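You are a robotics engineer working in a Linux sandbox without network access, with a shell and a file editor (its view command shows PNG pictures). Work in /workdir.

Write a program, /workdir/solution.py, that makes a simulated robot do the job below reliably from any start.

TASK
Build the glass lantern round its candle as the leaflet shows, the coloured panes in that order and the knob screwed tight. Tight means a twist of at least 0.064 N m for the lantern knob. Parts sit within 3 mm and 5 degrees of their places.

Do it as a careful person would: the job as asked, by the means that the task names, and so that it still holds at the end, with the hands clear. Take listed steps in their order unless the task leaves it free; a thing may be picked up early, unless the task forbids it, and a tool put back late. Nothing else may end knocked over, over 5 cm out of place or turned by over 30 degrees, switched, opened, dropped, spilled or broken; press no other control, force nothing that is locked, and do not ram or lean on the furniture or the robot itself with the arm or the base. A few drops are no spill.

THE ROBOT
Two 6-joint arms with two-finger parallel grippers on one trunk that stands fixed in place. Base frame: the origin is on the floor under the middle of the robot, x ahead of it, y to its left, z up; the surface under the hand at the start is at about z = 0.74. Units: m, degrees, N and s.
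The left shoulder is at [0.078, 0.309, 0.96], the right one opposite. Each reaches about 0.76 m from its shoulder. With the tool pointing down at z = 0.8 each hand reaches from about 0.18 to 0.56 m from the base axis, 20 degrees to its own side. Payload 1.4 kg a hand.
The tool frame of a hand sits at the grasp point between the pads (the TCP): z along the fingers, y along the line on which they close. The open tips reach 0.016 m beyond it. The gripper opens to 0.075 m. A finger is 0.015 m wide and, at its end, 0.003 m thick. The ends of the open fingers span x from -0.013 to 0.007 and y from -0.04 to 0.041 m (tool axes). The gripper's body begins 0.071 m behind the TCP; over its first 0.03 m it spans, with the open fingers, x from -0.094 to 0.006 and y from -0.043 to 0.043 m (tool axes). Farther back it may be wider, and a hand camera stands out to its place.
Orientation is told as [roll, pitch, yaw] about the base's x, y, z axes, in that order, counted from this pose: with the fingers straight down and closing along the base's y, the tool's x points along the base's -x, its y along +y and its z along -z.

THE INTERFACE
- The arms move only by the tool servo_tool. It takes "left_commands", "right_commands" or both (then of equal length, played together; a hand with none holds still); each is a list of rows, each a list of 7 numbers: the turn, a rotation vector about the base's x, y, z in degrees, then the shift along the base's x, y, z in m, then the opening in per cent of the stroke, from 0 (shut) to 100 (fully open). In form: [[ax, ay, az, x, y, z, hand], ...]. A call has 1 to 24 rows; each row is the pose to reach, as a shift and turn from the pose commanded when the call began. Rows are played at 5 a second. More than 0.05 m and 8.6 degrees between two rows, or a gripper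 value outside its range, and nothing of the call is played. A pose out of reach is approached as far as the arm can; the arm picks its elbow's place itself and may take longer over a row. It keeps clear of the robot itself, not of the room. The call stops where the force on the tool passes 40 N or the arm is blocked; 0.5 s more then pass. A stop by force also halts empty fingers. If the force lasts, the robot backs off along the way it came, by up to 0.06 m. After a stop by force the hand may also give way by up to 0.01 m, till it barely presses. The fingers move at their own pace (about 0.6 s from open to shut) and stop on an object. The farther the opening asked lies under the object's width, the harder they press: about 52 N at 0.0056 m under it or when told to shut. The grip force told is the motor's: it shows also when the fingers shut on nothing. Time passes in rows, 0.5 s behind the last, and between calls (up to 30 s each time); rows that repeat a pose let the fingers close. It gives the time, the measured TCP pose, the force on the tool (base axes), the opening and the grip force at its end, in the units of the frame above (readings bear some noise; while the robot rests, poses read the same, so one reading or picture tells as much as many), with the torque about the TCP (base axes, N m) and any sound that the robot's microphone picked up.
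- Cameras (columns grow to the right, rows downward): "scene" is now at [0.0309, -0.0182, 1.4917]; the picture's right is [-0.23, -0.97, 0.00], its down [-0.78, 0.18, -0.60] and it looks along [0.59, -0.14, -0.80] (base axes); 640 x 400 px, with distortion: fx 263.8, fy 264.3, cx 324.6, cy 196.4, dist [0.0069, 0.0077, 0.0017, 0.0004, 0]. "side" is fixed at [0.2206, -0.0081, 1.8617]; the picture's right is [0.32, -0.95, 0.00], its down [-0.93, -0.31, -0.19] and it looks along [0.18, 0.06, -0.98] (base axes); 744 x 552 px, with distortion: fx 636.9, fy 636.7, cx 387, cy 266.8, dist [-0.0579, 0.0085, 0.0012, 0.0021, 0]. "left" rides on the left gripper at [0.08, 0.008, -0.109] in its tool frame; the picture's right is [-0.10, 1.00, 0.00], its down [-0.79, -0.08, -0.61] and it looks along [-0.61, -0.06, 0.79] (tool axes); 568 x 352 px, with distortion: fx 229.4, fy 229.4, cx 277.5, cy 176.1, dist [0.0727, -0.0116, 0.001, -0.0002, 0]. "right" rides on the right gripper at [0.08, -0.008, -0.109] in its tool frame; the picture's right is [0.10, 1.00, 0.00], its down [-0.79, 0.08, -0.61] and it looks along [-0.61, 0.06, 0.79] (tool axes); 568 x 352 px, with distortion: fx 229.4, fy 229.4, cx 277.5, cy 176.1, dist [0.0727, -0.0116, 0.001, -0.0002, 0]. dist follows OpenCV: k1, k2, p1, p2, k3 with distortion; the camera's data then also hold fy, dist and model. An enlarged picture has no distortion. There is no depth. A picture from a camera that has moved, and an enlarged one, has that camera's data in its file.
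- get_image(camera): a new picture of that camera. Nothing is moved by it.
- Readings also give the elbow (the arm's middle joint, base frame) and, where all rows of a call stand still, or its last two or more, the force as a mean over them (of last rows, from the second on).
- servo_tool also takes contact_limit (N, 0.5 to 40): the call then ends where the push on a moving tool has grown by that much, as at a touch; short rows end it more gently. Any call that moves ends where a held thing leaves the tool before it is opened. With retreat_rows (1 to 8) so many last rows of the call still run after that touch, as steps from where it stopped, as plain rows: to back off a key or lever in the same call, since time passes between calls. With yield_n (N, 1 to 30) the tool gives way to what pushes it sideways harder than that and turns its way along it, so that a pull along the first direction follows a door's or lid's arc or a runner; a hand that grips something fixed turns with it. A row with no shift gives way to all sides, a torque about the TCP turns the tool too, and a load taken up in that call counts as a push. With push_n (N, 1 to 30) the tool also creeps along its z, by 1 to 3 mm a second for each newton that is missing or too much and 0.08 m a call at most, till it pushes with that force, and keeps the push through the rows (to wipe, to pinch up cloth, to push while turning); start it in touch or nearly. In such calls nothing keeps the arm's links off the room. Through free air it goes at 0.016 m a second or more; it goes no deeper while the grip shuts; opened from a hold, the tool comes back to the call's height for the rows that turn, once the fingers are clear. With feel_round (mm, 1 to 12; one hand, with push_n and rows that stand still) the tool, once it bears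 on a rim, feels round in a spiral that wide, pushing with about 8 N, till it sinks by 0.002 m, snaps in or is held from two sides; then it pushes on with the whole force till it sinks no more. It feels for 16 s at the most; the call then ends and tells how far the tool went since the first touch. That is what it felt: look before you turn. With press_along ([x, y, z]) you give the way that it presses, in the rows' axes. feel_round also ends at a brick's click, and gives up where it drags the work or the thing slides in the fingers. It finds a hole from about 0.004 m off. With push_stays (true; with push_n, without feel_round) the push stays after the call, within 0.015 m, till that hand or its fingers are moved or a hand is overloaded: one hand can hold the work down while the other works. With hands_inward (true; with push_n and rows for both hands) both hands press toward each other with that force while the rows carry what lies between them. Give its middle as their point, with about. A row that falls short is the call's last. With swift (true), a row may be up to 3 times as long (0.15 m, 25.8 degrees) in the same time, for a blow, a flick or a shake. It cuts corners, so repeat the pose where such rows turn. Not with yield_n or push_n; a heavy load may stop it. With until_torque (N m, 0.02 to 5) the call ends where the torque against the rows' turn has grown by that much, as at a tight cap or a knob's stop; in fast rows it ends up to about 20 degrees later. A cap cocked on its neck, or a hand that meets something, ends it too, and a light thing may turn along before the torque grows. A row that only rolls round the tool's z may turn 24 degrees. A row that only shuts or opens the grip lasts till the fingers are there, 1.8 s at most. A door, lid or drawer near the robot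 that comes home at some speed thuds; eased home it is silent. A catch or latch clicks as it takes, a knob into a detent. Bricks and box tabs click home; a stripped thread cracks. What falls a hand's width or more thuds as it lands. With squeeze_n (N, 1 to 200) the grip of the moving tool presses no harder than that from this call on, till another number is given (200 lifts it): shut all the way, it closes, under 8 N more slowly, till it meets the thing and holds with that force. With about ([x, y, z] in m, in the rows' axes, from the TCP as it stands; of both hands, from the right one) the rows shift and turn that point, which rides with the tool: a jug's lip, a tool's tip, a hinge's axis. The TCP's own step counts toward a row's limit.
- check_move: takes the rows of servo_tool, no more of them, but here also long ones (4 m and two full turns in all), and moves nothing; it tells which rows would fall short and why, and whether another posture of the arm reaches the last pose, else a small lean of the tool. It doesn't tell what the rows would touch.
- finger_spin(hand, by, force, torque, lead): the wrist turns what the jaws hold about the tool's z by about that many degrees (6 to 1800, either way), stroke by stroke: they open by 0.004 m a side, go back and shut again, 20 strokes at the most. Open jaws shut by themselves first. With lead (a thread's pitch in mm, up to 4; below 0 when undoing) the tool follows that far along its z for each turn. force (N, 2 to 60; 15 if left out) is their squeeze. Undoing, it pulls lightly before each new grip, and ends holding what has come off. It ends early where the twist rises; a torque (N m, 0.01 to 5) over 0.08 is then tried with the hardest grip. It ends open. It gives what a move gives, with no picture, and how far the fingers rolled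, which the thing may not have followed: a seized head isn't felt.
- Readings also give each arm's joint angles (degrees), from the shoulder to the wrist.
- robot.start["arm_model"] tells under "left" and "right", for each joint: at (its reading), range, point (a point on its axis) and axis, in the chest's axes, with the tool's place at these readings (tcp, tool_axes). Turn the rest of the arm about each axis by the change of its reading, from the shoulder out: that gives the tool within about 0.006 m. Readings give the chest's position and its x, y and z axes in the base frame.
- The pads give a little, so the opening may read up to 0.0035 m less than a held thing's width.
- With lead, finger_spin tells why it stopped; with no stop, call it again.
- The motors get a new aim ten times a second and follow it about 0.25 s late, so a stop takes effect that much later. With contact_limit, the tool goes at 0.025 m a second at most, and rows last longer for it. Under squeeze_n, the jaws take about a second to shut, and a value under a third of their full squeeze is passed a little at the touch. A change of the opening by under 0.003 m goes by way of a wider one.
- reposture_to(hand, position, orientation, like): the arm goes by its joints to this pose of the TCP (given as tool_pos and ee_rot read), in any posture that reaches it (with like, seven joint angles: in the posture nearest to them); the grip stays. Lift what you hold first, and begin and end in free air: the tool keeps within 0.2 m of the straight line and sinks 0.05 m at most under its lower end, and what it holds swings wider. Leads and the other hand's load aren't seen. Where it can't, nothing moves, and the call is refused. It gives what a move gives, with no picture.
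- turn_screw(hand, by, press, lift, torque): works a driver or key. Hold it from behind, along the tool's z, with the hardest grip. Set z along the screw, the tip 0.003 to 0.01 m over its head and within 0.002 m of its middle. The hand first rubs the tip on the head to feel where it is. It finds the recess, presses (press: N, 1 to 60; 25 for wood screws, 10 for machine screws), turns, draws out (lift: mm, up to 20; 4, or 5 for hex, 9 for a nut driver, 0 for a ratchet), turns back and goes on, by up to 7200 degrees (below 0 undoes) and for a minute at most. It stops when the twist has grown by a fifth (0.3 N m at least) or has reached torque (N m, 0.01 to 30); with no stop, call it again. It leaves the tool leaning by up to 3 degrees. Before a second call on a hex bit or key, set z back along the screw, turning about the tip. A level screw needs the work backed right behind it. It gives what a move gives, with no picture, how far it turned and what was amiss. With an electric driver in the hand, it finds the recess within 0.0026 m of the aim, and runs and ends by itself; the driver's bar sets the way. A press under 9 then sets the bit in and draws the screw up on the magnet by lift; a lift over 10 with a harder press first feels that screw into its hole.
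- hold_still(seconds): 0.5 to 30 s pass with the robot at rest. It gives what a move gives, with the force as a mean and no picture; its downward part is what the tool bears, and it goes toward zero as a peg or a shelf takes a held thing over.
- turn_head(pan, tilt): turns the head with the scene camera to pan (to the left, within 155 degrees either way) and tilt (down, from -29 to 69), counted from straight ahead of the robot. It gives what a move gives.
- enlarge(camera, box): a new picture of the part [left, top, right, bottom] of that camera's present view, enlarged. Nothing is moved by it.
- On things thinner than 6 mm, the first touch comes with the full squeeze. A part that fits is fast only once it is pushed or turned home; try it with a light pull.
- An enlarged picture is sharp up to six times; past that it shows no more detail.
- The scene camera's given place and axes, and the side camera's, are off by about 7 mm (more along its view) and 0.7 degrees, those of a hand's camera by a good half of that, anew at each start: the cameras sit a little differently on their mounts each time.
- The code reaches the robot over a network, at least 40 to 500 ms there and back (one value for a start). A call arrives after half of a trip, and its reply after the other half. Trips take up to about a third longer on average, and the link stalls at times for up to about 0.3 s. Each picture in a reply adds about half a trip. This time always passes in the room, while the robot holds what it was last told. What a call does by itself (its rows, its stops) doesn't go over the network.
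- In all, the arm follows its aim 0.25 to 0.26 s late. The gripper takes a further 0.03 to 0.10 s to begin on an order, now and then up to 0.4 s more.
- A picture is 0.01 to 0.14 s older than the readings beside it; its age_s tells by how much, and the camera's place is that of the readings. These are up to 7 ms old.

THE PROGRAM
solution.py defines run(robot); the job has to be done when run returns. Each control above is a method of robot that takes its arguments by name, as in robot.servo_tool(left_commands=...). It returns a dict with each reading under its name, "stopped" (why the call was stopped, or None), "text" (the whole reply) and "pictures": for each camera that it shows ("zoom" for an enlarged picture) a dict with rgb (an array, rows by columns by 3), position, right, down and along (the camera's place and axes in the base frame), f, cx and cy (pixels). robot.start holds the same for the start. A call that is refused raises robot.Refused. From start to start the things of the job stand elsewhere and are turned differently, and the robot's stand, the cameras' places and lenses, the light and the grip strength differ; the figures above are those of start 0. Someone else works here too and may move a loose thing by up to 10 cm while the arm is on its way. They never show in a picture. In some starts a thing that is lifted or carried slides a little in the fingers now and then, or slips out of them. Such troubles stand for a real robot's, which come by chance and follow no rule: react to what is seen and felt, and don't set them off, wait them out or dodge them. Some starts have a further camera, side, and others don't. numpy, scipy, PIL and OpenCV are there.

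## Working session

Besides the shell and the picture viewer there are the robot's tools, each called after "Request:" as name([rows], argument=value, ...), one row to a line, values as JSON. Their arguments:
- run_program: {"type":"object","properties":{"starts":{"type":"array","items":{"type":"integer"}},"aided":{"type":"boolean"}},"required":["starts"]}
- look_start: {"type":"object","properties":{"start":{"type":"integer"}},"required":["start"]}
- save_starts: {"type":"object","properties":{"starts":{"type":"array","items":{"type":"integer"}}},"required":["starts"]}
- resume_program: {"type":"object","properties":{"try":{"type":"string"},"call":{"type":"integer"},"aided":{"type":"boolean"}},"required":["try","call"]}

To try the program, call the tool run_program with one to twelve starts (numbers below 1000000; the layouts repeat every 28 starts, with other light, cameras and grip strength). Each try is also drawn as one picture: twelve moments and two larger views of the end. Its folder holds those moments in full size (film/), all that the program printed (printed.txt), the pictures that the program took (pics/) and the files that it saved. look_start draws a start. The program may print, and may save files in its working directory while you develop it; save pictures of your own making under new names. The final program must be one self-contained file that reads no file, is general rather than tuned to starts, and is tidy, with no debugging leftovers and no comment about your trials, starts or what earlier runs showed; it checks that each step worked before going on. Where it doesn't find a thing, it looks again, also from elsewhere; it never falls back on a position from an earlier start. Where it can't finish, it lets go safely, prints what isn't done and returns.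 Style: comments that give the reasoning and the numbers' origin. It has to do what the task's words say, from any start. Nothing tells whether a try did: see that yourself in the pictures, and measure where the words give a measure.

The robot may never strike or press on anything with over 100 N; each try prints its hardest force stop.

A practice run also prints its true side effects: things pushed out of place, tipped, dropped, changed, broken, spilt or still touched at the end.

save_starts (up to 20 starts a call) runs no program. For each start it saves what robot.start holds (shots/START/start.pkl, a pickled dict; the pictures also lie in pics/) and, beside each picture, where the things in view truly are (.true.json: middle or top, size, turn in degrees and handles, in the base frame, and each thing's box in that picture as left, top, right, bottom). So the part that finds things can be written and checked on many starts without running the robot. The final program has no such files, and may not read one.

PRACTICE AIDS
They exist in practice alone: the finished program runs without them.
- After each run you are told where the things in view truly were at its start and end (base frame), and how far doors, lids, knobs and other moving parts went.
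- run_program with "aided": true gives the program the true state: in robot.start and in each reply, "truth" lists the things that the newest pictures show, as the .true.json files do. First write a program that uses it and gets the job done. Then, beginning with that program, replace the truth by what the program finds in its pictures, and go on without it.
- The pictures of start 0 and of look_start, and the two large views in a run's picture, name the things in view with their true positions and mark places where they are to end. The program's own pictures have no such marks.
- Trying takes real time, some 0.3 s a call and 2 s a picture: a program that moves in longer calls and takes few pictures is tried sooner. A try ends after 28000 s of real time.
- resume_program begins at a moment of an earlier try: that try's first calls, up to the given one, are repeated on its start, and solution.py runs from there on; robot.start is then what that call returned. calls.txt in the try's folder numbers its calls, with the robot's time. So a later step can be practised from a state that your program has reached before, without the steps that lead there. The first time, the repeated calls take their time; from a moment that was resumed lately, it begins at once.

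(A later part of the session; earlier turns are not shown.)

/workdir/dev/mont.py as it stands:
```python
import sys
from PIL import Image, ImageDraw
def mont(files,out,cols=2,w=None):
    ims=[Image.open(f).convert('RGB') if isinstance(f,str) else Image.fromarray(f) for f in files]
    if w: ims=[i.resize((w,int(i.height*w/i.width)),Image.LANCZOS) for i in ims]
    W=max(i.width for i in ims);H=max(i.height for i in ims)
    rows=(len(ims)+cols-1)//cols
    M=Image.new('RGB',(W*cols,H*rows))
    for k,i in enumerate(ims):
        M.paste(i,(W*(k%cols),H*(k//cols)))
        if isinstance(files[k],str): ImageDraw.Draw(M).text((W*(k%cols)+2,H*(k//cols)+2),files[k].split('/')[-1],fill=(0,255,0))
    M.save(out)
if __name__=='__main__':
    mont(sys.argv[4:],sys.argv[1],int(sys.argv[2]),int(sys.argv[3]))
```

```bash
cd /workdir && cat src/60_scene.py
```

```text
# ---------------------------------------------------------------- the scene

class Thing(Frame):
    def __init__(self, belief, name, shape, sockets=()):
        super().__init__(belief, None, np.eye(4), np.zeros(6))
        self.name, self.shape = name, shape
        self.known = False
        self.sockets = np.reshape(sockets, (-1, 3)) * MM    # where other parts enter it

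    @property
    def hull(self):
        return apply(self.pose, self.shape.hull)

    def unsettle(self, degrees, mm):
        """Allows that it has turned and slid on its level so much."""
        self.loosen(np.diag(spread((0, 0, degrees), (mm, mm, 0)) ** 2))


def shortest_way(start, goal, scale, clearance, margin, random):
    """A few straight legs from start to goal, or None. scale turns the coordinates into
    metres. The way keeps margin clear, except where it leaves and nears its two ends."""
    ends = np.array([start, goal])
    at_ends = clearance(ends) - 2 * MM

    def spare(points):
        away = norm((points[:, None] - ends) * scale, axis=2)
        return clearance(points) - np.minimum(margin, (at_ends + 0.08 * away).min(1))

    def free(a, b):
        return spare(np.linspace(a, b, int(norm((b - a) * scale) / (10 * MM)) + 2)).min() >= 0

    if free(start, goal):
        return ends
    count = 500
    nodes = start + random.uniform(-0.1, 1.1, (count, 1)).clip(0, 1) * (goal - start)
    nodes += random.normal(size=nodes.shape) * random.uniform(0.005, 0.12, (count, 1)) / scale
    nodes = np.r_[ends, nodes[spare(nodes) > 3 * MM][:120]]
    lengths = norm((nodes[:, None] - nodes) * scale, axis=2) + 0.03    # a corner costs 3 cm
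    checked = set()
    for _ in range(700):
        before = dijkstra(lengths, indices=1, return_predecessors=True)[1]
        if before[0] < 0:
            break
        way = [0]
        while way[-1] != 1:
            way.append(before[way[-1]])
        for leg in zip(way, way[1:]):
            if leg not in checked and not free(*nodes[list(leg)]):
                lengths[leg] = lengths[leg[::-1]] = np.inf
                break
            checked.add(leg)
        else:
            return nodes[way]
    return None


class Scene:
    """The robot and the things round it: seeing them, and moving clear of them."""

    SEEN = 0.5    # a fit of the right thing has 0.6 to 0.95 of its samples on edges
    JOINT_SCALE = np.array([0.5, 0.4, 0.35, 0.25, 0.2, 0.12])    # metres moved per radian

    def __init__(self, robot):
        self.robot, self.belief = robot, Belief()
        self.random = np.random.default_rng(0)
        self.lenses = robot.start["pictures"]
        self.arms = {hand: Arm(robot, self.belief, hand) for hand in SIDE}
        self.cameras = {hand: arm.camera for hand, arm in self.arms.items()}
        self.cameras["scene"] = Frame(self.belief, None, camera_pose(self.lenses["scene"]),
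                                      spread(0.7, (7, 7, 10)))
        self.deck = block_shape(320, 900, 160)    # the shelf that the arms stand on
        self.leaflet = Thing(self.belief, "leaflet", leaflet_shape())

    @property
    def things(self):
        return [thing for thing in self.belief.unknowns if isinstance(thing, Thing) and thing.known]

    def other(self, arm):
        return self.arms["left" if arm.hand == "right" else "right"]

    # ------------------------------------------------------------ seeing

    def blinds(self, but=None, without=None):
        """A function that tells which points in the room are hidden from an eye."""
        solids = [(thing.shape, inv(thing.pose), 0.7 * MM) for thing in self.things
                  if thing is not but and thing.shape.colour not in PANES_FROM_ABOVE]
        arms = [arm for arm in self.arms.values() if arm is not without]
        solids += [(finger_shape(arm.width), inv(arm.pose), 1.5 * MM) for arm in arms]
        balls = np.concatenate([link_balls(arm.frames(arm.joints)) for arm in arms])

        def hidden(eye, points):
            rays, centres = points - eye, balls[:, :3] - eye
            nearest = (rays @ centres.T / (rays ** 2).sum(1)[:, None]).clip(0, 1)
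            through = norm(nearest[..., None] * rays[:, None] - centres, axis=2) < balls[:, 3]
            result = (through & (norm(centres, axis=1) > 30 * MM)).any(1)    # not its own housing
            for shape, into, grow in solids:
                result |= shape.hides(apply(into, eye), apply(into, points), grow)
            return result

        return hidden

    def picture(self, camera, focus, border=5 * MM):
        """An enlarged picture of the points in focus; None if they are out of view."""
        lens, points = self.lenses[camera], apply(inv(self.cameras[camera].pose), focus)
        points = points[points[:, 2] > 0.5 * norm(points, axis=1)]
        if not len(points):
            return None
        size = np.array(lens["rgb"].shape[1::-1])
        flat = points[:, :2] / points[:, 2:]
        bulge = 1 + lens.get("dist", [0])[0] * (flat ** 2).sum(1, keepdims=True)
        pixels = flat * bulge * lens["f"] + [lens["cx"], lens["cy"]]
        scale = lens["f"] / points[:, 2].mean()
        low, high = np.clip([pixels.min(0) - border * scale, pixels.max(0) + border * scale], 0, size)
        if (high - low).min() < 4:
            return None
        # At most six times, and at most 4 pixels a millimetre: beyond, edges look rounded.
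        half = size / 2 * np.clip(max(*(high - low + 4) / size, scale * MM / 4), 1 / 6, 1)
        middle = np.clip((low + high) / 2, half, size - half)
        box = np.rint(np.r_[middle - half, middle + half]).astype(int).tolist()
        picture = self.robot.enlarge(camera=camera, box=box)["pictures"]["zoom"]
        if camera in self.arms:    # the arm creeps a little after its reply; this is newer
            arm = self.arms[camera]
            arm.note(inverse(camera, camera_pose(picture) @ inv(arm.mount)))
        return View(picture)

    def try_fit(self, camera, view, thing):
        frame, hidden = self.cameras[camera], self.blinds(thing)
        T = frame.pose
        return fit(thing.shape, view, inv(T) @ thing.pose, thing.doubt(frame),
                   lambda points: hidden(T[:3, 3], apply(T, points)), self.random)

    def look(self, camera, things, focus=None):
        """Measures the things in one picture. Returns for each True, False
        (it isn't where it should be) or None (that place doesn't show)."""
        frame = self.cameras[camera]
        doubt = np.sqrt(np.trace(things[0].doubt(frame)[3:, 3:]))
        focus = np.concatenate([thing.hull for thing in things]) if focus is None else focus
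        view = self.picture(camera, focus, 5 * MM + 1.5 * doubt)
        verdicts = []
        for thing in things:
            result = view and self.try_fit(camera, view, thing)
            verdicts.append(result and bool(result.quality > self.SEEN))
            if verdicts[-1]:
                thing.observe(frame, result.pose, result.information)
        return verdicts

    def overview(self):
        """Finds the blue table and the leaflet on it, and returns a picture of the table."""
        whole = self.picture("scene", block_shape(800, 1100, 270).hull + [0.55, 0, TABLE])
        blue = cv2.morphologyEx(whole.mask("table").astype(np.uint8), cv2.MORPH_OPEN, np.ones((3, 3)))
        contours = cv2.findContours(blue, cv2.RETR_EXTERNAL, cv2.CHAIN_APPROX_SIMPLE)[0]
        if not contours:
            raise Trouble("no table in sight")
        largest = max(map(cv2.contourArea, contours))    # what stands on it may cut it in pieces
        pixels = np.concatenate([c[:, 0] for c in contours if cv2.contourArea(c) > 0.03 * largest])
        head = self.cameras["scene"].pose
        rays = np.c_[(pixels - whole.centre) / whole.f, np.ones(len(pixels))] @ head[:3, :3].T
        outline = head[:3, 3] + rays * (TABLE - head[2, 3]) / rays[:, 2:]
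        self.table = cv2.boxPoints(cv2.minAreaRect(outline[:, :2].astype(np.float32)))
        # The leaflet is only kept clear of, so a rough place will do.
        for T in sweep(self.leaflet.shape, whole, head, np.eye(4), whole.mask("pale"), self.on_table)[:1]:
            self.leaflet.value, self.leaflet.known = T, True
        return self.picture("scene", np.c_[self.table, np.full(4, TABLE)], 20 * MM)

    def on_table(self, points):
        """How far inside the table's rim the points are."""
        sides = np.roll(self.table, -1, 0) - self.table
        inward = sides[:, ::-1] * [-1, 1] / norm(sides, axis=1)[:, None]
        return ((points[..., None, :2] - self.table) * inward).sum(-1).min(-1)

    def find(self, thing, view, camera="scene", rests=(np.eye(4),)):
        """Searches the whole table in the view for a thing whose place is unknown."""
        thing.known, thing.parent = False, None
        T = self.cameras[camera].pose
        wanted = view.mask(thing.shape.colour).astype(np.uint8)
        for known in self.things:
            outline = view.pixels(apply(inv(T), known.hull)).astype(np.int32)
            cv2.fillConvexPoly(wanted, cv2.convexHull(outline), 0)
        for rest in rests:
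            for candidate in sweep(thing.shape, view, T, rest, wanted, self.on_table):
                thing.reset(candidate, spread(0.05, 0.1))
                thing.unsettle(3 if thing.shape.symmetry else 0, max(3, thing.shape.radius / 14 / MM))
                if self.look(camera, [thing])[0]:
                    thing.known = True
                    return True
        return False

    # ------------------------------------------------------------ moving

    def clearance(self, arm, postures, opening, ignore=(), load=None):
        """For each posture, the least gap between the arm, or the points of a load
        (in the tool's frame), and anything else."""
        frames = arm.frames(postures)
        body = link_balls(frames) + [0, 0, 0, 5 * MM]
        balls = [body, carried(frames[-1], finger_balls(opening))]
        if load is not None:
            balls.append(carried(frames[-1], np.c_[load, np.zeros(len(load))]))
        balls = np.concatenate(balls, 1)
        gaps = balls[..., 2] - TABLE
        solids = [(self.deck, placed(0, 0, TABLE))] + [
            (thing.shape, thing.pose) for thing in self.things
            if thing not in ignore and thing is not arm.load]
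        for shape, T in solids:
            points = apply(inv(T), balls[..., :3])
            near = norm(points - shape.middle, axis=-1) < shape.radius + balls[..., 3] + 0.06
            gaps[near] = np.minimum(gaps[near], shape.distance(points[near]))
        other = self.other(arm)
        frames = other.frames(other.joints)
        theirs = np.r_[link_balls(frames), carried(frames[-1], finger_balls(other.width)[::3])]
        apart = norm(balls[:, ::2, None, :3] - theirs[:, :3], axis=-1) - theirs[:, 3]
        # 25 mm more between the arms, or the robot's own guard would stop the move.
        gaps[:, ::2] = np.minimum(gaps[:, ::2], apart.min(-1) - 25 * MM)
        return np.where(arm.room(postures) > 0, (gaps - balls[..., 3]).min(1), -1)

    def travel(self, arm, posture):
        load = arm.load and apply(arm.load.value, arm.load.shape.hull)
        opening = max(arm.width, arm.opening)
        for margin in (20 * MM, 12 * MM, 6 * MM):
            way = shortest_way(arm.joints, posture, self.JOINT_SCALE,
                               lambda q: self.clearance(arm, q, opening, load=load), margin, self.random)
            if way is not None:
                arm.landings[:] = 0
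                arm.follow(way[1:])
                arm.trim += (posture - arm.joints).clip(-2 * DEG, 2 * DEG) / 2
                return
        raise Trouble(f"no clear way for the {arm.hand} arm")

    def park(self, arm):
        """Folds the arm out to its own side, where it hides nothing from the head."""
        posture = np.array([60 * SIDE[arm.hand], -15, 10, -25, 0, 0]) * DEG
        if norm(arm.joints - posture) > 10 * DEG:
            self.travel(arm, posture)

    def viewpoints(self, arm, focus, margin):
        """Clear postures in which the hand's camera has the point before it, past
        the fingertips, and where the camera then is."""
        postures = self.random.uniform([-45, -30, -45, -110, -50, -70], [45, 60, 60, -10, 50, 70],
                                       (20000, 6)) * DEG
        postures[:, 0] += np.arctan2(*(focus - shoulder(arm.hand))[1::-1])
        cameras = arm.frames(postures)[-1] @ arm.camera.value
        x, y, z = np.einsum("nij,ni->jn", cameras[:, :3, :3], focus - cameras[:, :3, 3])
        fitting = np.flatnonzero((np.abs(z - 0.27) < 0.1) & (np.abs(x) < 0.4 * z)
                                 & (np.abs(y + 0.42 * z) < 0.12 * z))[:200]
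        fitting = fitting[self.clearance(arm, postures[fitting], STROKE) > margin]
        return postures[fitting], cameras[fitting, :3, 3]

    def watch(self, arm, points):
        """Puts a hand where its camera shows the points, near by and across the other hand's
        line of sight. Returns whether there is such a place."""
        focus, hidden = points.mean(0), self.blinds(without=arm)
        postures, eyes = self.viewpoints(arm, focus, 35 * MM)
        theirs = focus - self.other(arm).camera.pose[:3, 3]
        merits = [(1 - hidden(eye, points).mean()) * norm(np.cross(focus - eye, theirs)) / norm(focus - eye) ** 2
                  / (1 + 0.1 * norm(posture - arm.joints)) for posture, eye in zip(postures, eyes)]
        if not any(merits):
            return False
        self.travel(arm, postures[np.argmax(merits)])
        return True

    def calibrate(self, arm, thing):
        """Looks at one thing from postures as unlike as can be, which tells the joints' errors apart."""
        used = []
        for margin in (60 * MM, 35 * MM, 35 * MM):
            postures, _ = self.viewpoints(arm, thing.hull.mean(0), margin)
            if len(postures):
                unlike = norm(postures[:, None] - used, axis=2).min(1) if used else -norm(postures[:, 4:], axis=1)
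                used.append(postures[unlike.argmax()])
                self.travel(arm, used[-1])
                self.look(arm.hand, [thing])
```

```bash
cd /workdir && cat src/70_job.py; cat dev/wrap.py dev/build.sh dev/ed.py dev/off.py; cat exp/f3.py exp/f4.py
```

```text
# ---------------------------------------------------------------- the job

PAD = np.array([-3, 0, 6]) * MM    # the middle of the finger pads, in the tool frame


def stand_off(tool):
    """Where the open fingers are clear of the part that they hold at that pose."""
    return shifted(tool @ pose(p=(0, 0, -20 * MM)), 40 * MM * UP)


class Part(Thing):
    """Sizes in mm. It is width wide between the fingers, whose pads go to one of the
    spots (x, z). Seated, it has the mouths of its sockets at marks, and it enters them
    if it is off by no more than slack (turns in degrees, shifts)."""

    def __init__(self, belief, name, shape, width, spots, marks, slack, sockets=()):
        super().__init__(belief, name, shape, sockets)
        self.width, self.opening = width * MM, (width + 18) * MM
        self.marks, self.depth = np.array(marks) * MM, marks[0][2] * MM
        self.slack = spread(*slack)
        self.grips = np.array([pose(turn([0, -tilt * DEG, 0]) @ TOOL_DOWN, (x * MM, 0, z * MM)) @ pose(p=-PAD)
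                               for x, z in spots for tilt in range(-10, 71, 5)])
        count = shape.symmetry or 24
        self.turns = np.array([placed(0, 0, 0, 2 * np.pi * k / count) for k in range(count)])
        self.seat = None    # in the frame of the base
        self.seated = False


class Job(Scene):
    def __init__(self, robot):
        super().__init__(robot)
        belief = self.belief
        corners = rectangle(PITCH)
        self.base = Thing(belief, "base", base_shape(), [(x, y, BASE_TOP) for x, y in [(0, 0), *corners]])
        self.post_holder = Thing(belief, "post holder", block_shape(210, 52, 24))
        self.pane_holder = Thing(belief, "pane holder", block_shape(170, 120, 28))
        self.cup = Part(belief, "cup", cup_shape(), 47, [(0, 30)], [(0, 0, 16)],
                        ((2, 2, 20), (0.8, 0.8, 3)), [(0, 0, 32)])
        self.candle = Part(belief, "candle", candle_shape(), 38, [(0, 52)], [(0, 0, 27.5)],
                           ((2, 2, 20), (0.8, 0.8, 3)))
        grooves = [(x, y, POST_TOP) for x, y in ((8, 0), (0, 8), (-8, 0), (0, -8))]
        self.posts = [Part(belief, f"post {k + 1}", post_shape(), 20, [(0, 112)], [(0, 0, TENON)],
                           (1.5, (1, 1, 3)), grooves + [(0, 0, POST_TOP + 10)]) for k in range(4)]
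        self.panes = [Part(belief, colour + " pane", pane_shape(colour), PANE[1],
                           list(product((0, 12, 24), (104, 110, 115))), [(x, 0, 125) for x in (-47, 47)],
                           ((1.2, 0.8, 0.5), (0.7, 0.45, 3)))
                      for colour in ("blue", "green", "yellow", "red")]
        self.roof = Part(belief, "roof", roof_shape(), 33, [(0, 55)], [(x, y, 10) for x, y in corners],
                         ((1, 1, 0.5), (0.6, 0.6, 3)), [(0, 0, STUD_TOP)])
        self.knob = Part(belief, "knob", knob_shape(), 28, [(0, 16)], [(0, 0, STUD_TOP - CHIMNEY_TOP)],
                         ((2, 2, 20), (0.6, 0.6, 3)))
        self.parts = [self.cup, self.candle, *self.posts, *self.panes, self.roof, self.knob]

    # ------------------------------------------------------------ finding the parts

    def survey(self):
        for arm in self.arms.values():
            self.park(arm)
        view = self.overview()
        for thing in (self.roof, self.base, self.pane_holder, self.post_holder):
            if not self.find(thing, view):
                raise Trouble(f"the {thing.name} is not to be seen")
        for k, (post, pane) in enumerate(zip(self.posts, self.panes)):
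            post.parent, pane.parent = self.post_holder, self.pane_holder
            post.reset(placed((k - 1.5) * 54 * MM, 0, 9 * MM), spread((0.3, 0.3, 2), 0.5))
            pane.reset(placed((k - 1.5) * 40 * MM, 0, 8 * MM, 90 * DEG), spread((2, 0.2, 0.5), (1, 0.5, 0.3)))
            post.known = pane.known = True
        for thing in (self.candle, self.cup, self.knob):
            if not self.find(thing, view):
                raise Trouble(f"the {thing.name} is not to be seen")
        for arm in self.arms.values():
            self.calibrate(arm, self.base)
            self.park(arm)
        self.read_colours()

    def read_colours(self):
        self.look("scene", self.panes)
        view = self.picture("scene", np.concatenate([pane.hull for pane in self.panes]))
        face = np.mgrid[-45:46:5, 0:1, 70:120:5].reshape(3, -1).T * MM
        slots = [view.index(view.pixels(apply(inv(self.cameras["scene"].pose) @ pane.pose, face)))
                 for pane in self.panes]
        votes = np.array([[view.mask(pane.shape.colour)[slot].mean() for slot in slots] for pane in self.panes])
        order = max(permutations(range(4)), key=lambda order: votes[range(4), order].sum())
        self.votes = votes
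        for pane, T in zip(self.panes, [self.panes[k].value for k in order]):
            pane.reset(T, spread((2, 0.2, 0.5), (1, 0.5, 0.3)))

    # ------------------------------------------------------------ planning

    def ease(self, arm, part, poses):
        """How well the arm can take the part at, or bring it to, each of the poses with
        each of its grips: 1 with room all round, under 0 if it can't."""
        tools = poses[:, None] @ part.grips
        ways = np.stack([tools, stand_off(tools), shifted(tools, UP * (part.lift + 15 * MM))], 2)
        postures = arm.posture(ways)
        ease = (arm.room(postures).min(2) - 2 * DEG) / (15 * DEG)
        reached = ease > 0
        if reached.any():
            gaps = self.clearance(arm, postures[reached].reshape(-1, 6), part.opening).reshape(-1, 3).min(1)
            ease[reached] = np.where(gaps > 1 * MM, ease[reached].clip(0, 1) * (gaps / (6 * MM)).clip(0, 1) ** 0.5, -1)
        return ease

    def plan(self, part):
        """The arm and grip with which the part is best taken to its seat, and how it is turned there."""
        tilts = np.arccos(-part.grips[:, 2, 2])
        reach = norm(apply(part.grips[0], PAD) - carried(part.grips, PAD[None])[:, 0], axis=1)
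        cost = np.abs(tilts - 15 * DEG) * 0.2 + reach * 5
        options = []
        for arm in self.arms.values():
            part.lift = 20 * MM
            take = self.ease(arm, part, part.pose @ part.turns)
            part.lift = part.depth
            bring = self.ease(arm, part, self.base.pose @ part.seat @ part.turns)
            both = np.minimum(take.max(0), bring.max(0))
            for g in np.flatnonzero(both > 0):
                def straightest(ease, T):
                    wrist = arm.posture(T @ part.turns @ part.grips[g])[:, 4:]
                    return part.turns[np.nanargmax(ease[:, g] - 0.05 * norm(wrist, axis=1))]
                a, b = straightest(take, part.pose), straightest(bring, self.base.pose @ part.seat)
                options.append((both[g] - cost[g], arm, a @ part.grips[g], part.seat @ b @ inv(a)))
        if not options:
            raise Trouble(f"neither hand can take the {part.name} to its place")
        return max(options, key=lambda option: option[0])

    def goal(self, part):
        """The part's seat as its sockets really stand, and the things that bear them."""
        T = self.base.pose @ part.seat
        sockets = [(thing, point) for thing in [self.base] + [p for p in self.parts if p.seated and p is not part]
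                   for point in apply(inv(T) @ thing.pose, thing.sockets)]
        guides, points = zip(*[min(sockets, key=lambda socket: norm(socket[1] - mark)) for mark in part.marks])
        gaps = points - part.marks
        yaw = np.cross(part.marks, gaps)[:, 2].sum() / ((part.marks[:, :2] ** 2).sum() + 1e-9)
        return T @ placed(*gaps.mean(0), yaw), list(guides)

    # ------------------------------------------------------------ handling

    def take(self, arm, part, grip):
        self.park(self.other(arm))
        arm.opening = part.opening
        self.travel(arm, arm.posture(stand_off(part.pose @ grip)))
        part.unsettle(1, 1)
        if not self.look(arm.hand, [part])[0]:
            raise Trouble(f"the {part.name} is not where it was")
        arm.glide(part.pose @ grip)
        for _ in range(3):
            if not self.look(arm.hand, [part])[0]:
                raise Trouble(f"the {part.name} is not where it was")
            aim = part.pose @ grip, np.eye(4), spread(2.5, 2)
            if norm(arm.miss(*aim)[0]) < 1.2:
                break
            arm.home_in(*aim, 3)
        arm.grip(0)
        if abs(arm.width - part.width + 1.5 * MM) > 3 * MM:
            raise Trouble(f"the fingers missed the {part.name}")
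        arm.load = part
        part.ride_on(arm)
        part.loosen(np.diag(spread(1, 1) ** 2))
        arm.rise(35 * MM, 6 * MM)
        self.look(arm.hand, [part])

    def sight(self, part, cameras):
        goal, guides = self.goal(part)
        things = list(dict.fromkeys([self.base, *guides, part]))
        focus = np.r_[part.hull, apply(goal, part.shape.hull), self.base.hull]
        for camera in cameras:
            self.look(camera, things, focus)

    def height(self, part):
        return (inv(self.goal(part)[0]) @ part.pose)[2, 3]

    def enter(self, arm, part):
        def above(height):
            return self.goal(part)[0] @ placed(0, 0, part.depth + height)

        self.travel(arm, arm.posture(above(15 * MM) @ inv(part.value)))
        part.loosen(np.diag(spread(0.5, 0.5) ** 2))
        self.base.unsettle(0.3, 0.5)
        cameras = [arm.hand, "scene"]
        if self.watch(self.other(arm), apply(self.goal(part)[0], part.marks + 3 * MM * UP)):
            cameras.append(self.other(arm).hand)
        self.sight(part, cameras)
        for attempt in range(6):
            for _ in range(3):
                arm.home_in(above(5 * MM), part.value, part.slack)
                self.sight(part, cameras)
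                if norm(arm.miss(above(5 * MM), part.value, part.slack)[0]) < 1.4:
                    break
            arm.dip(above(-7 * MM), part.value, part.slack)
            if self.height(part) < part.depth - 3 * MM:
                return
            self.sight(part, cameras)
            arm.rise(15 * MM, 4 * MM)
            part.loosen(np.diag(spread(0.5, 0.5) ** 2))
            for guide in self.goal(part)[1]:
                guide.unsettle(0.5, 0.3)
            self.sight(part, cameras)
        raise Trouble(f"the {part.name} does not go in")

    def lower(self, arm, part):
        while self.height(part) > 25 * MM:
            before = self.height(part)
            arm.glide(self.goal(part)[0] @ placed(0, 0, before - 20 * MM) @ inv(part.value), 5 * MM)
            if self.height(part) > before - 10 * MM:
                raise Trouble(f"the {part.name} jams")
        arm.rise(-self.height(part) - 3 * MM, 3 * MM)

    def let_go(self, arm):
        part, arm.load = arm.load, None
        part.ride_on(self.base)
        arm.grip(part.opening)
        part.loosen(np.diag(spread(1, 1) ** 2))
        arm.glide(stand_off(arm.pose))

    def place(self, part):
        _, arm, grip, part.seat = self.plan(part)
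        self.take(arm, part, grip)
        self.enter(arm, part)
        self.lower(arm, part)
        self.let_go(arm)
        self.base.unsettle(0.3, 0.5)
        self.sight(part, self.cameras)
        part.seated = True

    def build(self):
        self.survey()
        self.cup.seat, self.candle.seat = placed(0, 0, 10 * MM), placed(0, 0, 14.5 * MM)
        self.roof.seat, self.knob.seat = placed(0, 0, 151 * MM), placed(0, 0, 215 * MM)
        quarters = [placed(0, 0, 0, k * np.pi / 2) for k in range(4)]
        corner = placed(55 * MM, 55 * MM, 11 * MM)
        far = max(quarters, key=lambda Q: norm((self.base.pose @ Q @ corner)[:3, 3] - shoulder("left")))
        for post, k in zip(self.posts, (0, 1, 3, 2)):
            post.seat = far @ quarters[k] @ corner
        for pane in self.panes:
            k = PANES_FROM_ABOVE.index(pane.shape.colour)
            pane.seat = far @ quarters[(k + 1) % 4] @ placed(0, 55 * MM, BASE_TOP * MM)
        self.finish()

    def finish(self):
        for part in self.parts:
            if not part.seated:
                self.place(part)


def run(robot):
    Job(robot).build()

# ================= debugging wrapper (not part of the final program)
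import os, sys, pickle, time, types, traceback
cv2.setNumThreads(1)
np.set_printoptions(precision=2, suppress=True, linewidth=200)
class D: calls=0; t=0; n=0; fits=[]; truth=[]; log=None; view=None; pic=None; job=None
def say(*a):
    if D.log is None: os.makedirs('dbg',exist_ok=True); D.log=open('log.txt','w',buffering=1)
    print('%d t%.0f'%(D.calls,D.t),*a,file=D.log)
def tw(T): d=to_twist(T); return '[%.1f %.1f %.1f | %.1f %.1f %.1f]'%(*d[:3]/DEG,*d[3:]/MM)
class Proxy:
    def __init__(s,r): s.r=r; s.start=r.start; s.Refused=r.Refused
    def __getattr__(s,name):
        f=getattr(s.r,name)
        def g(**k):
            D.calls+=1
            r=f(**k)
            D.t=r.get('time',D.t) or D.t
            if 'zoom' in r.get('pictures',{}): D.pic=r['pictures']['zoom']; D.truth=r.get('truth') or []
            else:
                odd=[l for l in r['text'].split('\n') if not l.startswith(('left_','right_','time','chest','head')) and l.strip()]
                txt=' / '.join(odd)
                if r['stopped'] or txt not in D.__dict__.get('common',()): say('   ROBOT',name,r['stopped'],txt[:300]) if (r['stopped'] or any(w in txt.lower() for w in ('sound','heard','click','thud','crack','reach','short','micro'))) else None
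            return r
        return g
def _draw(view,fits):
    im=view.rgb.copy()
    for f in fits:
        for p,g in zip(f.pixels,f.good): cv2.circle(im,tuple(np.rint(p*16).astype(int)),9,(0,255,0) if g else (255,0,255),-1,cv2.LINE_AA,4)
    return im
_pic,_try,_look=Scene.picture,Scene.try_fit,Scene.look
def picture_(s,camera,*a,**k):
    v=_pic(s,camera,*a,**k); D.view=v; D.fits=[]
    if v: cv2.imwrite('dbg/%04d.jpg'%D.calls,v.rgb[...,::-1],[1,92])
    return v
def try_(s,camera,view,thing):
    E=inv(s.cameras[camera].pose)@thing.pose
    r=_try(s,camera,view,thing); D.fits.append((thing,r,E)); return r
def look_(s,camera,things,*a,**k):
    v=_look(s,camera,things,*a,**k)
    if D.view: cv2.imwrite('dbg/%04d.jpg'%D.calls,_draw(D.view,[f for _,f,_ in D.fits if f])[...,::-1],[1,92])
    say('  look',camera,*['%s:%s'%(t.name.replace(' ','_'),f and '%.2f/%d%s'%(f.quality,len(f.good),tw(inv(E)@f.pose))) for t,f,E in D.fits])
    return v
Scene.picture,Scene.try_fit,Scene.look=picture_,try_,look_
_follow=Arm.follow
def follow_(s,path,*a,**k):
    try: return _follow(s,path,*a,**k)
    finally:
        W=s.frames(np.array(path)[-1])[-1]
        say('  move',s.hand[0],(s.pose[:3,3]/MM).round().astype(int),'err',((s.pose[:3,3]-W[:3,3])/MM).round(1),'dq',(s.joints-np.array(path)[-1])/DEG,'w%.1f'%(s.width/MM),'F',getattr(s,'reply',{}).get(s.hand+'_ft_force'))
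Arm.follow=follow_
_nudge=Arm.nudge
def nudge_(s,step):
    q=s.joints; _nudge(s,step); say('  nudge',''.join(str(j+1) if step[j] else '.' for j in range(6)),(s.joints-q-step)/DEG)
Arm.nudge=nudge_
class _P(pickle.Pickler):
    def persistent_id(s,o):
        if isinstance(o,Proxy): return 'robot'
        if isinstance(o,(type,types.FunctionType)) and globals().get(getattr(o,'__name__',''))is o and o.__module__==Arm.__module__: return o.__name__
def checkpoint(job,what=''):
    with open('dbg/ck%04d.pkl'%D.calls,'wb') as f: _P(f,2).dump(job)
    say('CHECKPOINT',what)
def restore(path,robot):
    class U(pickle.Unpickler):
        def persistent_load(s,k): return robot if k=='robot' else globals()[k]
    D.calls=int(path[-8:-4]); old=U(open(path,'rb')).load()
    new=Job(types.SimpleNamespace(start=pickle.load(open('/workdir/shots/0/start.pkl','rb'))))
    pairs=list(zip(old.belief.unknowns,new.belief.unknowns))+[(old.arms[h],new.arms[h]) for h in SIDE]
    for o,n in pairs:
        for k,v in n.__dict__.items():
            if k not in o.__dict__ or (isinstance(o,Thing) and k not in('belief','slot','value','parent','known','seat','seated','name')): setattr(o,k,v)
    for k,v in new.__dict__.items():
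        if k not in old.__dict__: setattr(old,k,v)
    return old
def traced(cls,name,ck=False):
    f=getattr(cls,name)
    def g(s,*a,**k):
        what=' '.join([name]+[getattr(x,'name',None) or x.hand for x in a if isinstance(x,(Thing,Arm))])
        checkpoint(s,what) if ck else say('>',what)
        try: return f(s,*a,**k)
        except Trouble as e:
            if not getattr(e,'told',0): e.told=1; say('TROUBLE in',what,':',e)
            raise
    setattr(cls,name,g)
RESUME=None
def main(robot): _run(robot)
_run=globals().get('run')
def run(robot):
    say('start'); t=time.process_time()
    try: main(Proxy(robot))
    except Exception: say(traceback.format_exc()); print('CRASH',traceback.format_exc()[-300:])
    say('END cpu %.0f'%(time.process_time()-t))
if 'Job' in globals():
    _plan,_sight,_height=Job.plan,Job.sight,Job.height
    def plan_(s,part,*a,**k):
        r=_plan(s,part,*a,**k); say('  plan %.2f'%r[0],r[1].hand,'tilt %.0f'%(np.arccos(-r[2][2,2])/DEG),'pad',apply(r[2],PAD)/MM,'q',(r[1].posture(part.pose@r[2])/DEG).round(),(r[1].posture(s.base.pose@r[3]@r[2])/DEG).round()); return r
    def sight_(s,part,*a,**k):
        r=_sight(s,part,*a,**k); g,gs=s.goal(part); say('  off',tw(inv(g)@part.pose),'sd',np.sqrt(np.diag(part.doubt(gs[0])))/spread(1,1)); return r
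    def height_(s,part):
        r=_height(s,part); m='  at '+tw(inv(s.goal(part)[0])@part.pose)
        if m!=D.__dict__.get('last'): say(m); D.last=m
        return r
    Job.plan,Job.sight,Job.height=plan_,sight_,height_
    for n in ('place','enter','screw','shift_base'):
        if hasattr(Job,n): traced(Job,n,True)
    for n in ('take','lower','let_go','locate','recover'):
        if hasattr(Job,n): traced(Job,n)
#!/bin/bash
# build.sh [final] | [extra files...]
cd /workdir
if [ "$1" = final ]; then cat src/*.py > solution.py; else cat src/*.py dev/wrap.py "$@" > solution.py; fi
python3 -c "import ast;ast.parse(open('solution.py').read())" && wc -l solution.py
def sub(f,a,b):
    import glob
    f=glob.glob(f'/workdir/src/{f}*')[0] if '/' not in f else f
    s=open(f).read(); assert s.count(a)==1,(f,a,s.count(a)); open(f,'w').write(s.replace(a,b))
def between(f,a,b,new):
    import glob
    f=glob.glob(f'/workdir/src/{f}*')[0] if '/' not in f else f
    s=open(f).read(); assert s.count(a)==1,(f,a,s.count(a)); i=s.index(a); j=s.index(b,i+len(a)) if b else len(s); open(f,'w').write(s[:i]+new+s[j:])
# offline: load a checkpoint
exec(open('/workdir/dev/load.py').read())
import os; os.makedirs('/tmp/off',exist_ok=True); os.chdir('/tmp/off')
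exec(open('/workdir/dev/wrap.py').read())
def say(*a): print(*a)
def ck(run,n=None):
    fs=sorted(glob.glob(f'/workdir/runs/{run}/dbg/ck*.pkl')); return restore(fs[-1] if n is None else f'/workdir/runs/{run}/dbg/ck{n:04d}.pkl',None)
def main(robot):
    if 'start13' in os.getcwd():
        J=restore('/workdir/runs/014_start13/dbg/ck0243.pkl',robot); a=J.arms['left']; p=J.posts[3]
        p.lift=0.02;e=J.ease(a,p,p.pose@p.turns);g=p.turns[e[:,5].argmax()]@p.grips[5]
        J.travel(a,a.posture(stand_off(p.pose@g)));a.glide(p.pose@g);a.home_in(p.pose@g,np.eye(4),spread(2.5,2),3);a.grip(0)
        B=J.base.pose;H=inv(B)@a.pose
        for x,y,w in ((0,-10,0),(0,-20,0),(0,-30,0),(0,-30,10),(0,-30,20),(0,-30,30),(0,-30,45)):
            G=shifted(B,np.array([x,y,0])*MM)@placed(0,0,0,w*DEG)
            a.glide(G@H,4*MM);J.base.unsettle(6,10);J.look('left',[J.base]);J.look('scene',[J.base])
            say('BASE',(J.base.pose-B)[:3,3]/MM,(heading(J.base.pose)-heading(B))/DEG,a.reply['left_ft_torque'])
        a.grip(p.opening);a.glide(stand_off(a.pose))
    else:
        J=restore('/workdir/runs/014_start17/dbg/ck0218.pkl',robot); J.park(J.arms['right']); J.finish()
def main(robot):
    S=Scene(robot); S.park(S.arms['right']); a=S.arms['left']
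    q=np.array([-24,45,-16,-65,-54,-50])*DEG; T=a.frames(q)[-1]
    a.follow([q-np.array([0,15,0,0,0,0])*DEG,q])
    for j in range(6):
        e=np.eye(6)[j]*DEG*(2.5 if j<2 else 5)
        a.follow([q-3*e]); a.play(forward('left',a.order(np.array([q-2*e,q-e,q])))); m=a.motors
        r=robot.hold_still(seconds=.5); a.note(read_joints(r,'left')); say('R creep',j+1,(a.motors-m)/DEG)
    G=pose(p=T[:3,3]-UP*.115)@placed(0,0,0,90*DEG); point=inv(T)@G; slack=spread((1.2,.8,.4),(.6,.35,5))
    for i in range(10):
        Gi=G@pose(p=S.random.normal(size=3)*1.5*MM); n=D.calls
        a.home_in(Gi,point,slack); m=a.miss(Gi,point,spread(1,1))[0]; q0=a.joints
        a.dip(12*MM); say('R',D.calls-n-1,m,'->',a.miss(Gi,point,spread(1,1))[0][2:],(a.joints-q0)/DEG)
        a.dip(-12*MM)
```

```bash
cd /workdir && ls runs/017_start17 runs/017_start17/dbg | head -80; sed -n 1,60p runs/017_start17/log.txt | cut -c1-220
```

```text
runs/017_start17:
calls.txt
dbg
film
film.png
log.txt
pics
printed.txt
solution.py

runs/017_start17/dbg:
0222.jpg
0224.jpg
0227.jpg
0230.jpg
0234.jpg
0235.jpg
0236.jpg
0247.jpg
0248.jpg
0249.jpg
0256.jpg
0257.jpg
0258.jpg
0266.jpg
0267.jpg
0268.jpg
0270.jpg
0271.jpg
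0272.jpg
0274.jpg
0275.jpg
0276.jpg
0284.jpg
0285.jpg
0286.jpg
0288.jpg
0289.jpg
0290.jpg
0292.jpg
0293.jpg
0294.jpg
0301.jpg
0302.jpg
0303.jpg
0305.jpg
0306.jpg
0307.jpg
0309.jpg
0310.jpg
0311.jpg
0314.jpg
0315.jpg
0316.jpg
0323.jpg
0324.jpg
0325.jpg
0334.jpg
0335.jpg
0336.jpg
0338.jpg
0339.jpg
0340.jpg
0342.jpg
0343.jpg
0344.jpg
0348.jpg
0349.jpg
0350.jpg
0354.jpg
0355.jpg
0356.jpg
0362.jpg
0363.jpg
0364.jpg
0366.jpg
0367.jpg
0368.jpg
0370.jpg
0371.jpg
0 t0 start
220 t468   move r [ 199 -537 1067] err [ 3.3 -1.8  0.8] dq [ 0.61  0.22 -0.15 -0.61 -0.4  -0.29] w38.4 F [0.5, 0.0, 0.2]
220 t468 CHECKPOINT place blue pane
220 t468   plan 0.55 left tilt 60 pad [-12.   0. 115.] q [ -16.   13.   51. -122.   19.   10.] [-24.  47. -16. -65. -54. -50.]
220 t468 > take left blue pane
221 t474   move l [459 228 917] err [1.3 2.4 3.8] dq [ 0.42 -0.5  -0.17  0.17 -0.15 -0.24] w20.5 F [-0.4, -0.3, 0.8]
222 t474   look left blue_pane:1.00/71[-0.1 0.1 0.2 | -0.4 -2.8 1.3]
223 t478   move l [475 226 867] err [ 0.3 -2.3  3.4] dq [-0.33 -0.53 -0.06  0.21  0.2   0.5 ] w20.5 F [0.6, 0.3, 0.5]
224 t478   look left blue_pane:1.00/88[-0.2 -0.0 -0.1 | 0.8 -0.4 0.3]
225 t481   move l [476 227 868] err [ 1.2 -0.8  4.2] dq [ 0.   -0.58 -0.21  0.33 -0.26 -0.45] w20.5 F [-0.4, 0.1, 1.2]
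226 t484   move l [474 228 863] err [-0.6  0.1 -0.7] dq [ 0.    0.05  0.25 -0.36  0.01  0.17] w20.5 F [-0.2, 0.0, 0.1]
227 t484   look left blue_pane:1.00/90[-0.0 -0.0 0.0 | -0.1 -0.1 -0.1]
229 t490   move l [469 229 884] err [ -4.5   0.5 -13.6] dq [ 0.    1.48  0.79 -0.52 -0.21  0.5 ] w2.6 F [0.2, -0.3, -1.2]
230 t490   look left blue_pane:0.99/81[-0.2 -0.4 0.3 | -0.0 -1.0 0.6]
230 t490 CHECKPOINT enter left blue pane
231 t497   move l [ 513  -22 1019] err [ 1.8  4.7 -0.6] dq [ 0.25 -0.29  0.09  0.48  1.25  0.25] w2.6 F [-0.3, -0.1, -2.0]
233 t505   move r [438 -29 972] err [ 2.5 -2.   4.5] dq [-0.47 -0.37 -0.34  0.26  0.29  0.19] w38.4 F [0.7, -0.1, 1.0]
234 t505   look left base:None post_1:None post_2:None blue_pane:0.98/81[-0.1 -0.1 0.1 | -0.1 -0.2 0.0]
235 t505   look scene base:1.00/80[0.0 0.0 0.0 | -0.0 -0.2 -0.0] post_1:None post_2:0.91/119[0.0 0.3 -0.1 | 0.1 -0.1 -0.2] blue_pane:1.00/25[-0.1 0.5 -0.0 | 1.0 -0.4 -0.0]
236 t505   look right base:None post_1:0.95/59[-0.0 -0.3 0.1 | 0.3 -0.2 -0.2] post_2:0.99/135[-0.1 0.1 0.1 | -0.2 -0.2 -0.8] blue_pane:0.99/106[-0.1 -0.0 -0.1 | -0.2 1.0 1.2]
236 t505   off [-0.1 -0.5 1.8 | 6.6 -1.2 139.9] sd [0.3  0.14 0.34 0.17 0.53 0.22]
237 t512   move l [ 511  -25 1010] err [-1.9  1.5  0.8] dq [ 0.   -0.13 -0.28  1.09  0.19 -0.47] w2.6 F [-0.2, 0.2, 0.1]
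238 t516   move l [ 514  -28 1007] err [ 2.1 -1.1 -2.7] dq [-0.02  0.46 -0.09 -0.62 -0.    0.27] w2.6 F [1.3, -0.6, 1.2]
239 t521   move l [ 512  -27 1005] err [-0.9 -0.  -3.8] dq [ 0.    0.24  0.33 -0.05 -0.16  0.34] w2.6 F [-2.1, 0.8, -0.6]
240 t525   move l [ 512  -27 1006] err [-0.8  0.1 -3.7] dq [ 0.    0.43 -0.11  0.35 -0.1   0.27] w2.6 F [-1.2, 0.0, -1.3]
241 t530   move l [ 514  -27 1000] err [ 1.1  0.7 -9.4] dq [ 0.    0.7   0.44 -0.22  0.48  0.16] w2.6 F [1.0, -0.8, -0.7]
242 t535   move l [ 515  -28 1005] err [ 2.4 -0.8 -4.1] dq [ 0.    0.34  0.41 -1.04  0.13  0.31] w2.6 F [1.7, -0.3, 0.4]
243 t540   move l [ 513  -27 1002] err [ 0.1  0.  -7.4] dq [ 0.    0.54  0.49 -0.26  0.01  0.08] w2.6 F [2.7, -0.5, 0.6]
244 t544   move l [ 513  -27 1006] err [ 0.1  0.2 -3.8] dq [ 0.    0.12  0.54 -0.39  0.13  0.34] w2.6 F [0.5, 0.3, -0.4]
245 t549   move l [ 514  -28 1005] err [ 0.6 -0.6 -3.9] dq [ 0.    0.67 -0.36  0.12 -0.14  0.19] w2.6 F [-1.3, -0.4, -0.2]
246 t555   move l [ 512  -27 1007] err [-0.2  0.4 -1.9] dq [0.   0.13 0.05 0.09 0.19 0.42] w2.6 F [1.0, 0.0, -0.2]
247 t555   look left base:None post_1:None post_2:None blue_pane:1.00/81[-0.0 -0.0 0.0 | -0.0 -0.0 0.1]
248 t555   look scene base:1.00/83[0.0 0.0 -0.0 | 0.0 -0.0 -0.0] post_1:None post_2:0.91/122[0.0 -0.0 -0.1 | 0.0 -0.0 0.0] blue_pane:1.00/23[0.2 -0.0 -0.0 | 0.2 0.6 -0.7]
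249 t555   look right base:None post_1:0.93/68[0.0 -0.2 -0.1 | 0.9 -0.5 0.3] post_2:0.94/141[-0.0 -0.0 -0.0 | 0.1 0.0 -0.1] blue_pane:1.00/117[0.0 -0.0 -0.0 | -0.1 0.3 0.2]
249 t555   off [1.1 0.2 0.4 | -0.0 1.5 127.4] sd [0.26 0.11 0.28 0.13 0.45 0.18]
250 t561   move l [ 513  -27 1004] err [-0.   0.9 -5.7] dq [ 0.    0.13  0.76 -0.33  0.37  0.22] w2.6 F [-0.2, -0.4, -1.2]
251 t566   move l [ 513  -27 1008] err [ 0.   0.5 -0.9] dq [ 0.    0.04 -0.    0.06  0.25  0.39] w2.6 F [0.2, -0.1, -0.6]
252 t570   move l [ 512  -27 1012] err [-0.6  0.1  2.7] dq [ 0.    0.16 -0.93  0.91 -0.05 -0.04] w2.6 F [-0.3, 0.9, -1.6]
253 t573   move l [ 513  -28 1004] err [ 0.6 -0.1 -5.3] dq [ 0.    1.21 -1.27  1.12  0.02  0.  ] w2.6 F [1.0, -1.0, 0.0]
254 t578   move l [ 513  -27 1002] err [-0.4  0.4 -7.7] dq [ 0.    0.09  1.36 -0.82  0.09  0.23] w2.6 F [-0.7, -0.5, -1.2]
255 t583   move l [ 512  -27 1009] err [-0.2  0.4  0. ] dq [ 0.   -0.5   0.9  -0.72  0.18  0.26] w2.6 F [-1.2, 0.1, -2.1]
256 t583   look left base:None post_1:None post_2:None blue_pane:1.00/81[-0.0 -0.0 0.0 | -0.0 -0.0 0.0]
257 t583   look scene base:1.00/82[0.0 -0.0 0.0 | 0.0 -0.0 -0.0] post_1:None post_2:0.92/122[-0.0 -0.0 -0.0 | 0.0 -0.0 -0.0] blue_pane:1.00/21[-0.1 0.0 -0.0 | -0.1 -0.2 0.2]
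258 t583   look right base:None post_1:0.95/73[-0.0 -0.2 -0.0 | 0.6 -0.3 0.1] post_2:0.97/146[0.0 -0.0 -0.0 | 0.1 0.0 -0.0] blue_pane:1.00/117[-0.0 -0.0 -0.0 | -0.1 -0.1 -0.0]
258 t583   off [0.1 0.5 0.3 | -0.7 -1.0 130.3] sd [0.24 0.1  0.25 0.13 0.41 0.17]
259 t590   move l [ 513  -27 1011] err [1.  0.1 1.3] dq [ 0.    0.15 -0.58  0.29  0.21 -0.04] w2.6 F [0.6, -0.5, 0.3]
260 t594   move l [ 511  -27 1013] err [-1.  0.  4.] dq [ 0.    0.11 -1.08  1.03 -0.14  0.19] w2.6 F [-0.3, -0.3, 0.2]
261 t598   move l [ 514  -27 1005] err [ 1.8 -0.  -4. ] dq [ 0.    0.17  0.53 -0.82  0.32  0.25] w2.6 F [0.4, -0.6, -0.4]
262 t602   move l [ 512  -27 1006] err [ 0.2  0.5 -3.3] dq [ 0.    0.2   0.21 -0.08  0.25  0.32] w2.6 F [2.1, 0.2, -0.2]
263 t607   move l [ 512  -27 1008] err [-0.4  0.6 -1. ] dq [ 0.   -0.08  0.23  0.01  0.18  0.18] w2.6 F [-0.1, 0.6, -0.7]
264 t611   move l [ 513  -28 1007] err [ 0.3 -0.7 -2. ] dq [ 0.    0.42 -0.25  0.02 -0.25  0.04] w2.6 F [1.3, 0.5, 0.0]
265 t615   move l [ 513  -28 1008] err [ 0.4 -0.1 -1. ] dq [ 0.    0.32 -0.41  0.25  0.06  0.2 ] w2.6 F [1.0, -0.5, -1.3]
266 t615   look left base:None post_1:None post_2:None blue_pane:0.99/81[-0.0 -0.0 0.0 | -0.0 -0.0 0.0]
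267 t615   look scene base:1.00/81[0.0 -0.0 0.0 | 0.0 -0.0 -0.0] post_1:None post_2:0.91/122[-0.0 -0.0 -0.0 | 0.0 -0.0 -0.0] blue_pane:1.00/21[0.1 -0.0 -0.0 | 0.0 0.4 -0.4]
268 t615   look right base:None post_1:0.96/74[-0.0 -0.1 -0.0 | 0.4 -0.3 -0.0] post_2:0.97/147[-0.0 -0.0 -0.0 | 0.0 0.0 -0.1] blue_pane:0.99/118[-0.0 -0.0 -0.0 | -0.0 -0.1 -0.2]
268 t615   off [1.0 0.2 0.1 | -0.7 0.3 128.6] sd [0.22 0.09 0.23 0.12 0.4  0.16]
269 t620   move l [ 517  -31 1004] err [ 3.  -2.9  6.6] dq [ 0.01 -0.32 -0.02 -1.59 -0.65  0.09] w2.6 F [1.7, 0.7, 2.5]
269 t620   at [-0.2 1.3 -0.3 | -5.9 -5.8 124.5]
270 t620   look left base:None post_1:None post_2:None blue_pane:0.99/81[-0.0 -0.0 -0.0 | -0.0 0.0 0.0]
271 t620   look scene base:1.00/80[0.0 -0.0 0.0 | 0.0 -0.0 -0.0] post_1:None post_2:0.91/122[-0.0 -0.0 0.0 | 0.0 -0.0 -0.0] blue_pane:1.00/17[-0.1 0.0 -0.0 | -0.2 -0.2 0.2]
```

View /workdir/start0/pics/000_scene.png

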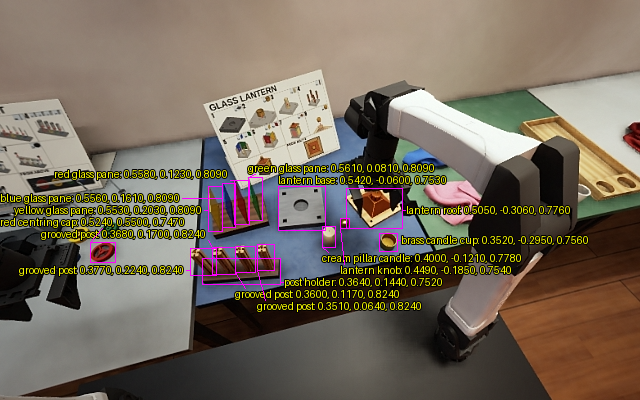

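```bash
cd /workdir && python3 dev/mont.py /tmp/m.png 2 640 runs/017_start17/dbg/0266.jpg runs/017_start17/dbg/0267.jpg runs/017_start17/dbg/0268.jpg runs/017_start17/dbg/0272.jpg; ls runs/017_start17/film
```

```text
00_0s.png
01_43s.png
02_75s.png
03_112s.png
04_156s.png
05_226s.png
06_286s.png
07_403s.png
08_561s.png
09_735s.png
10_821s.png
11_946s.png
```

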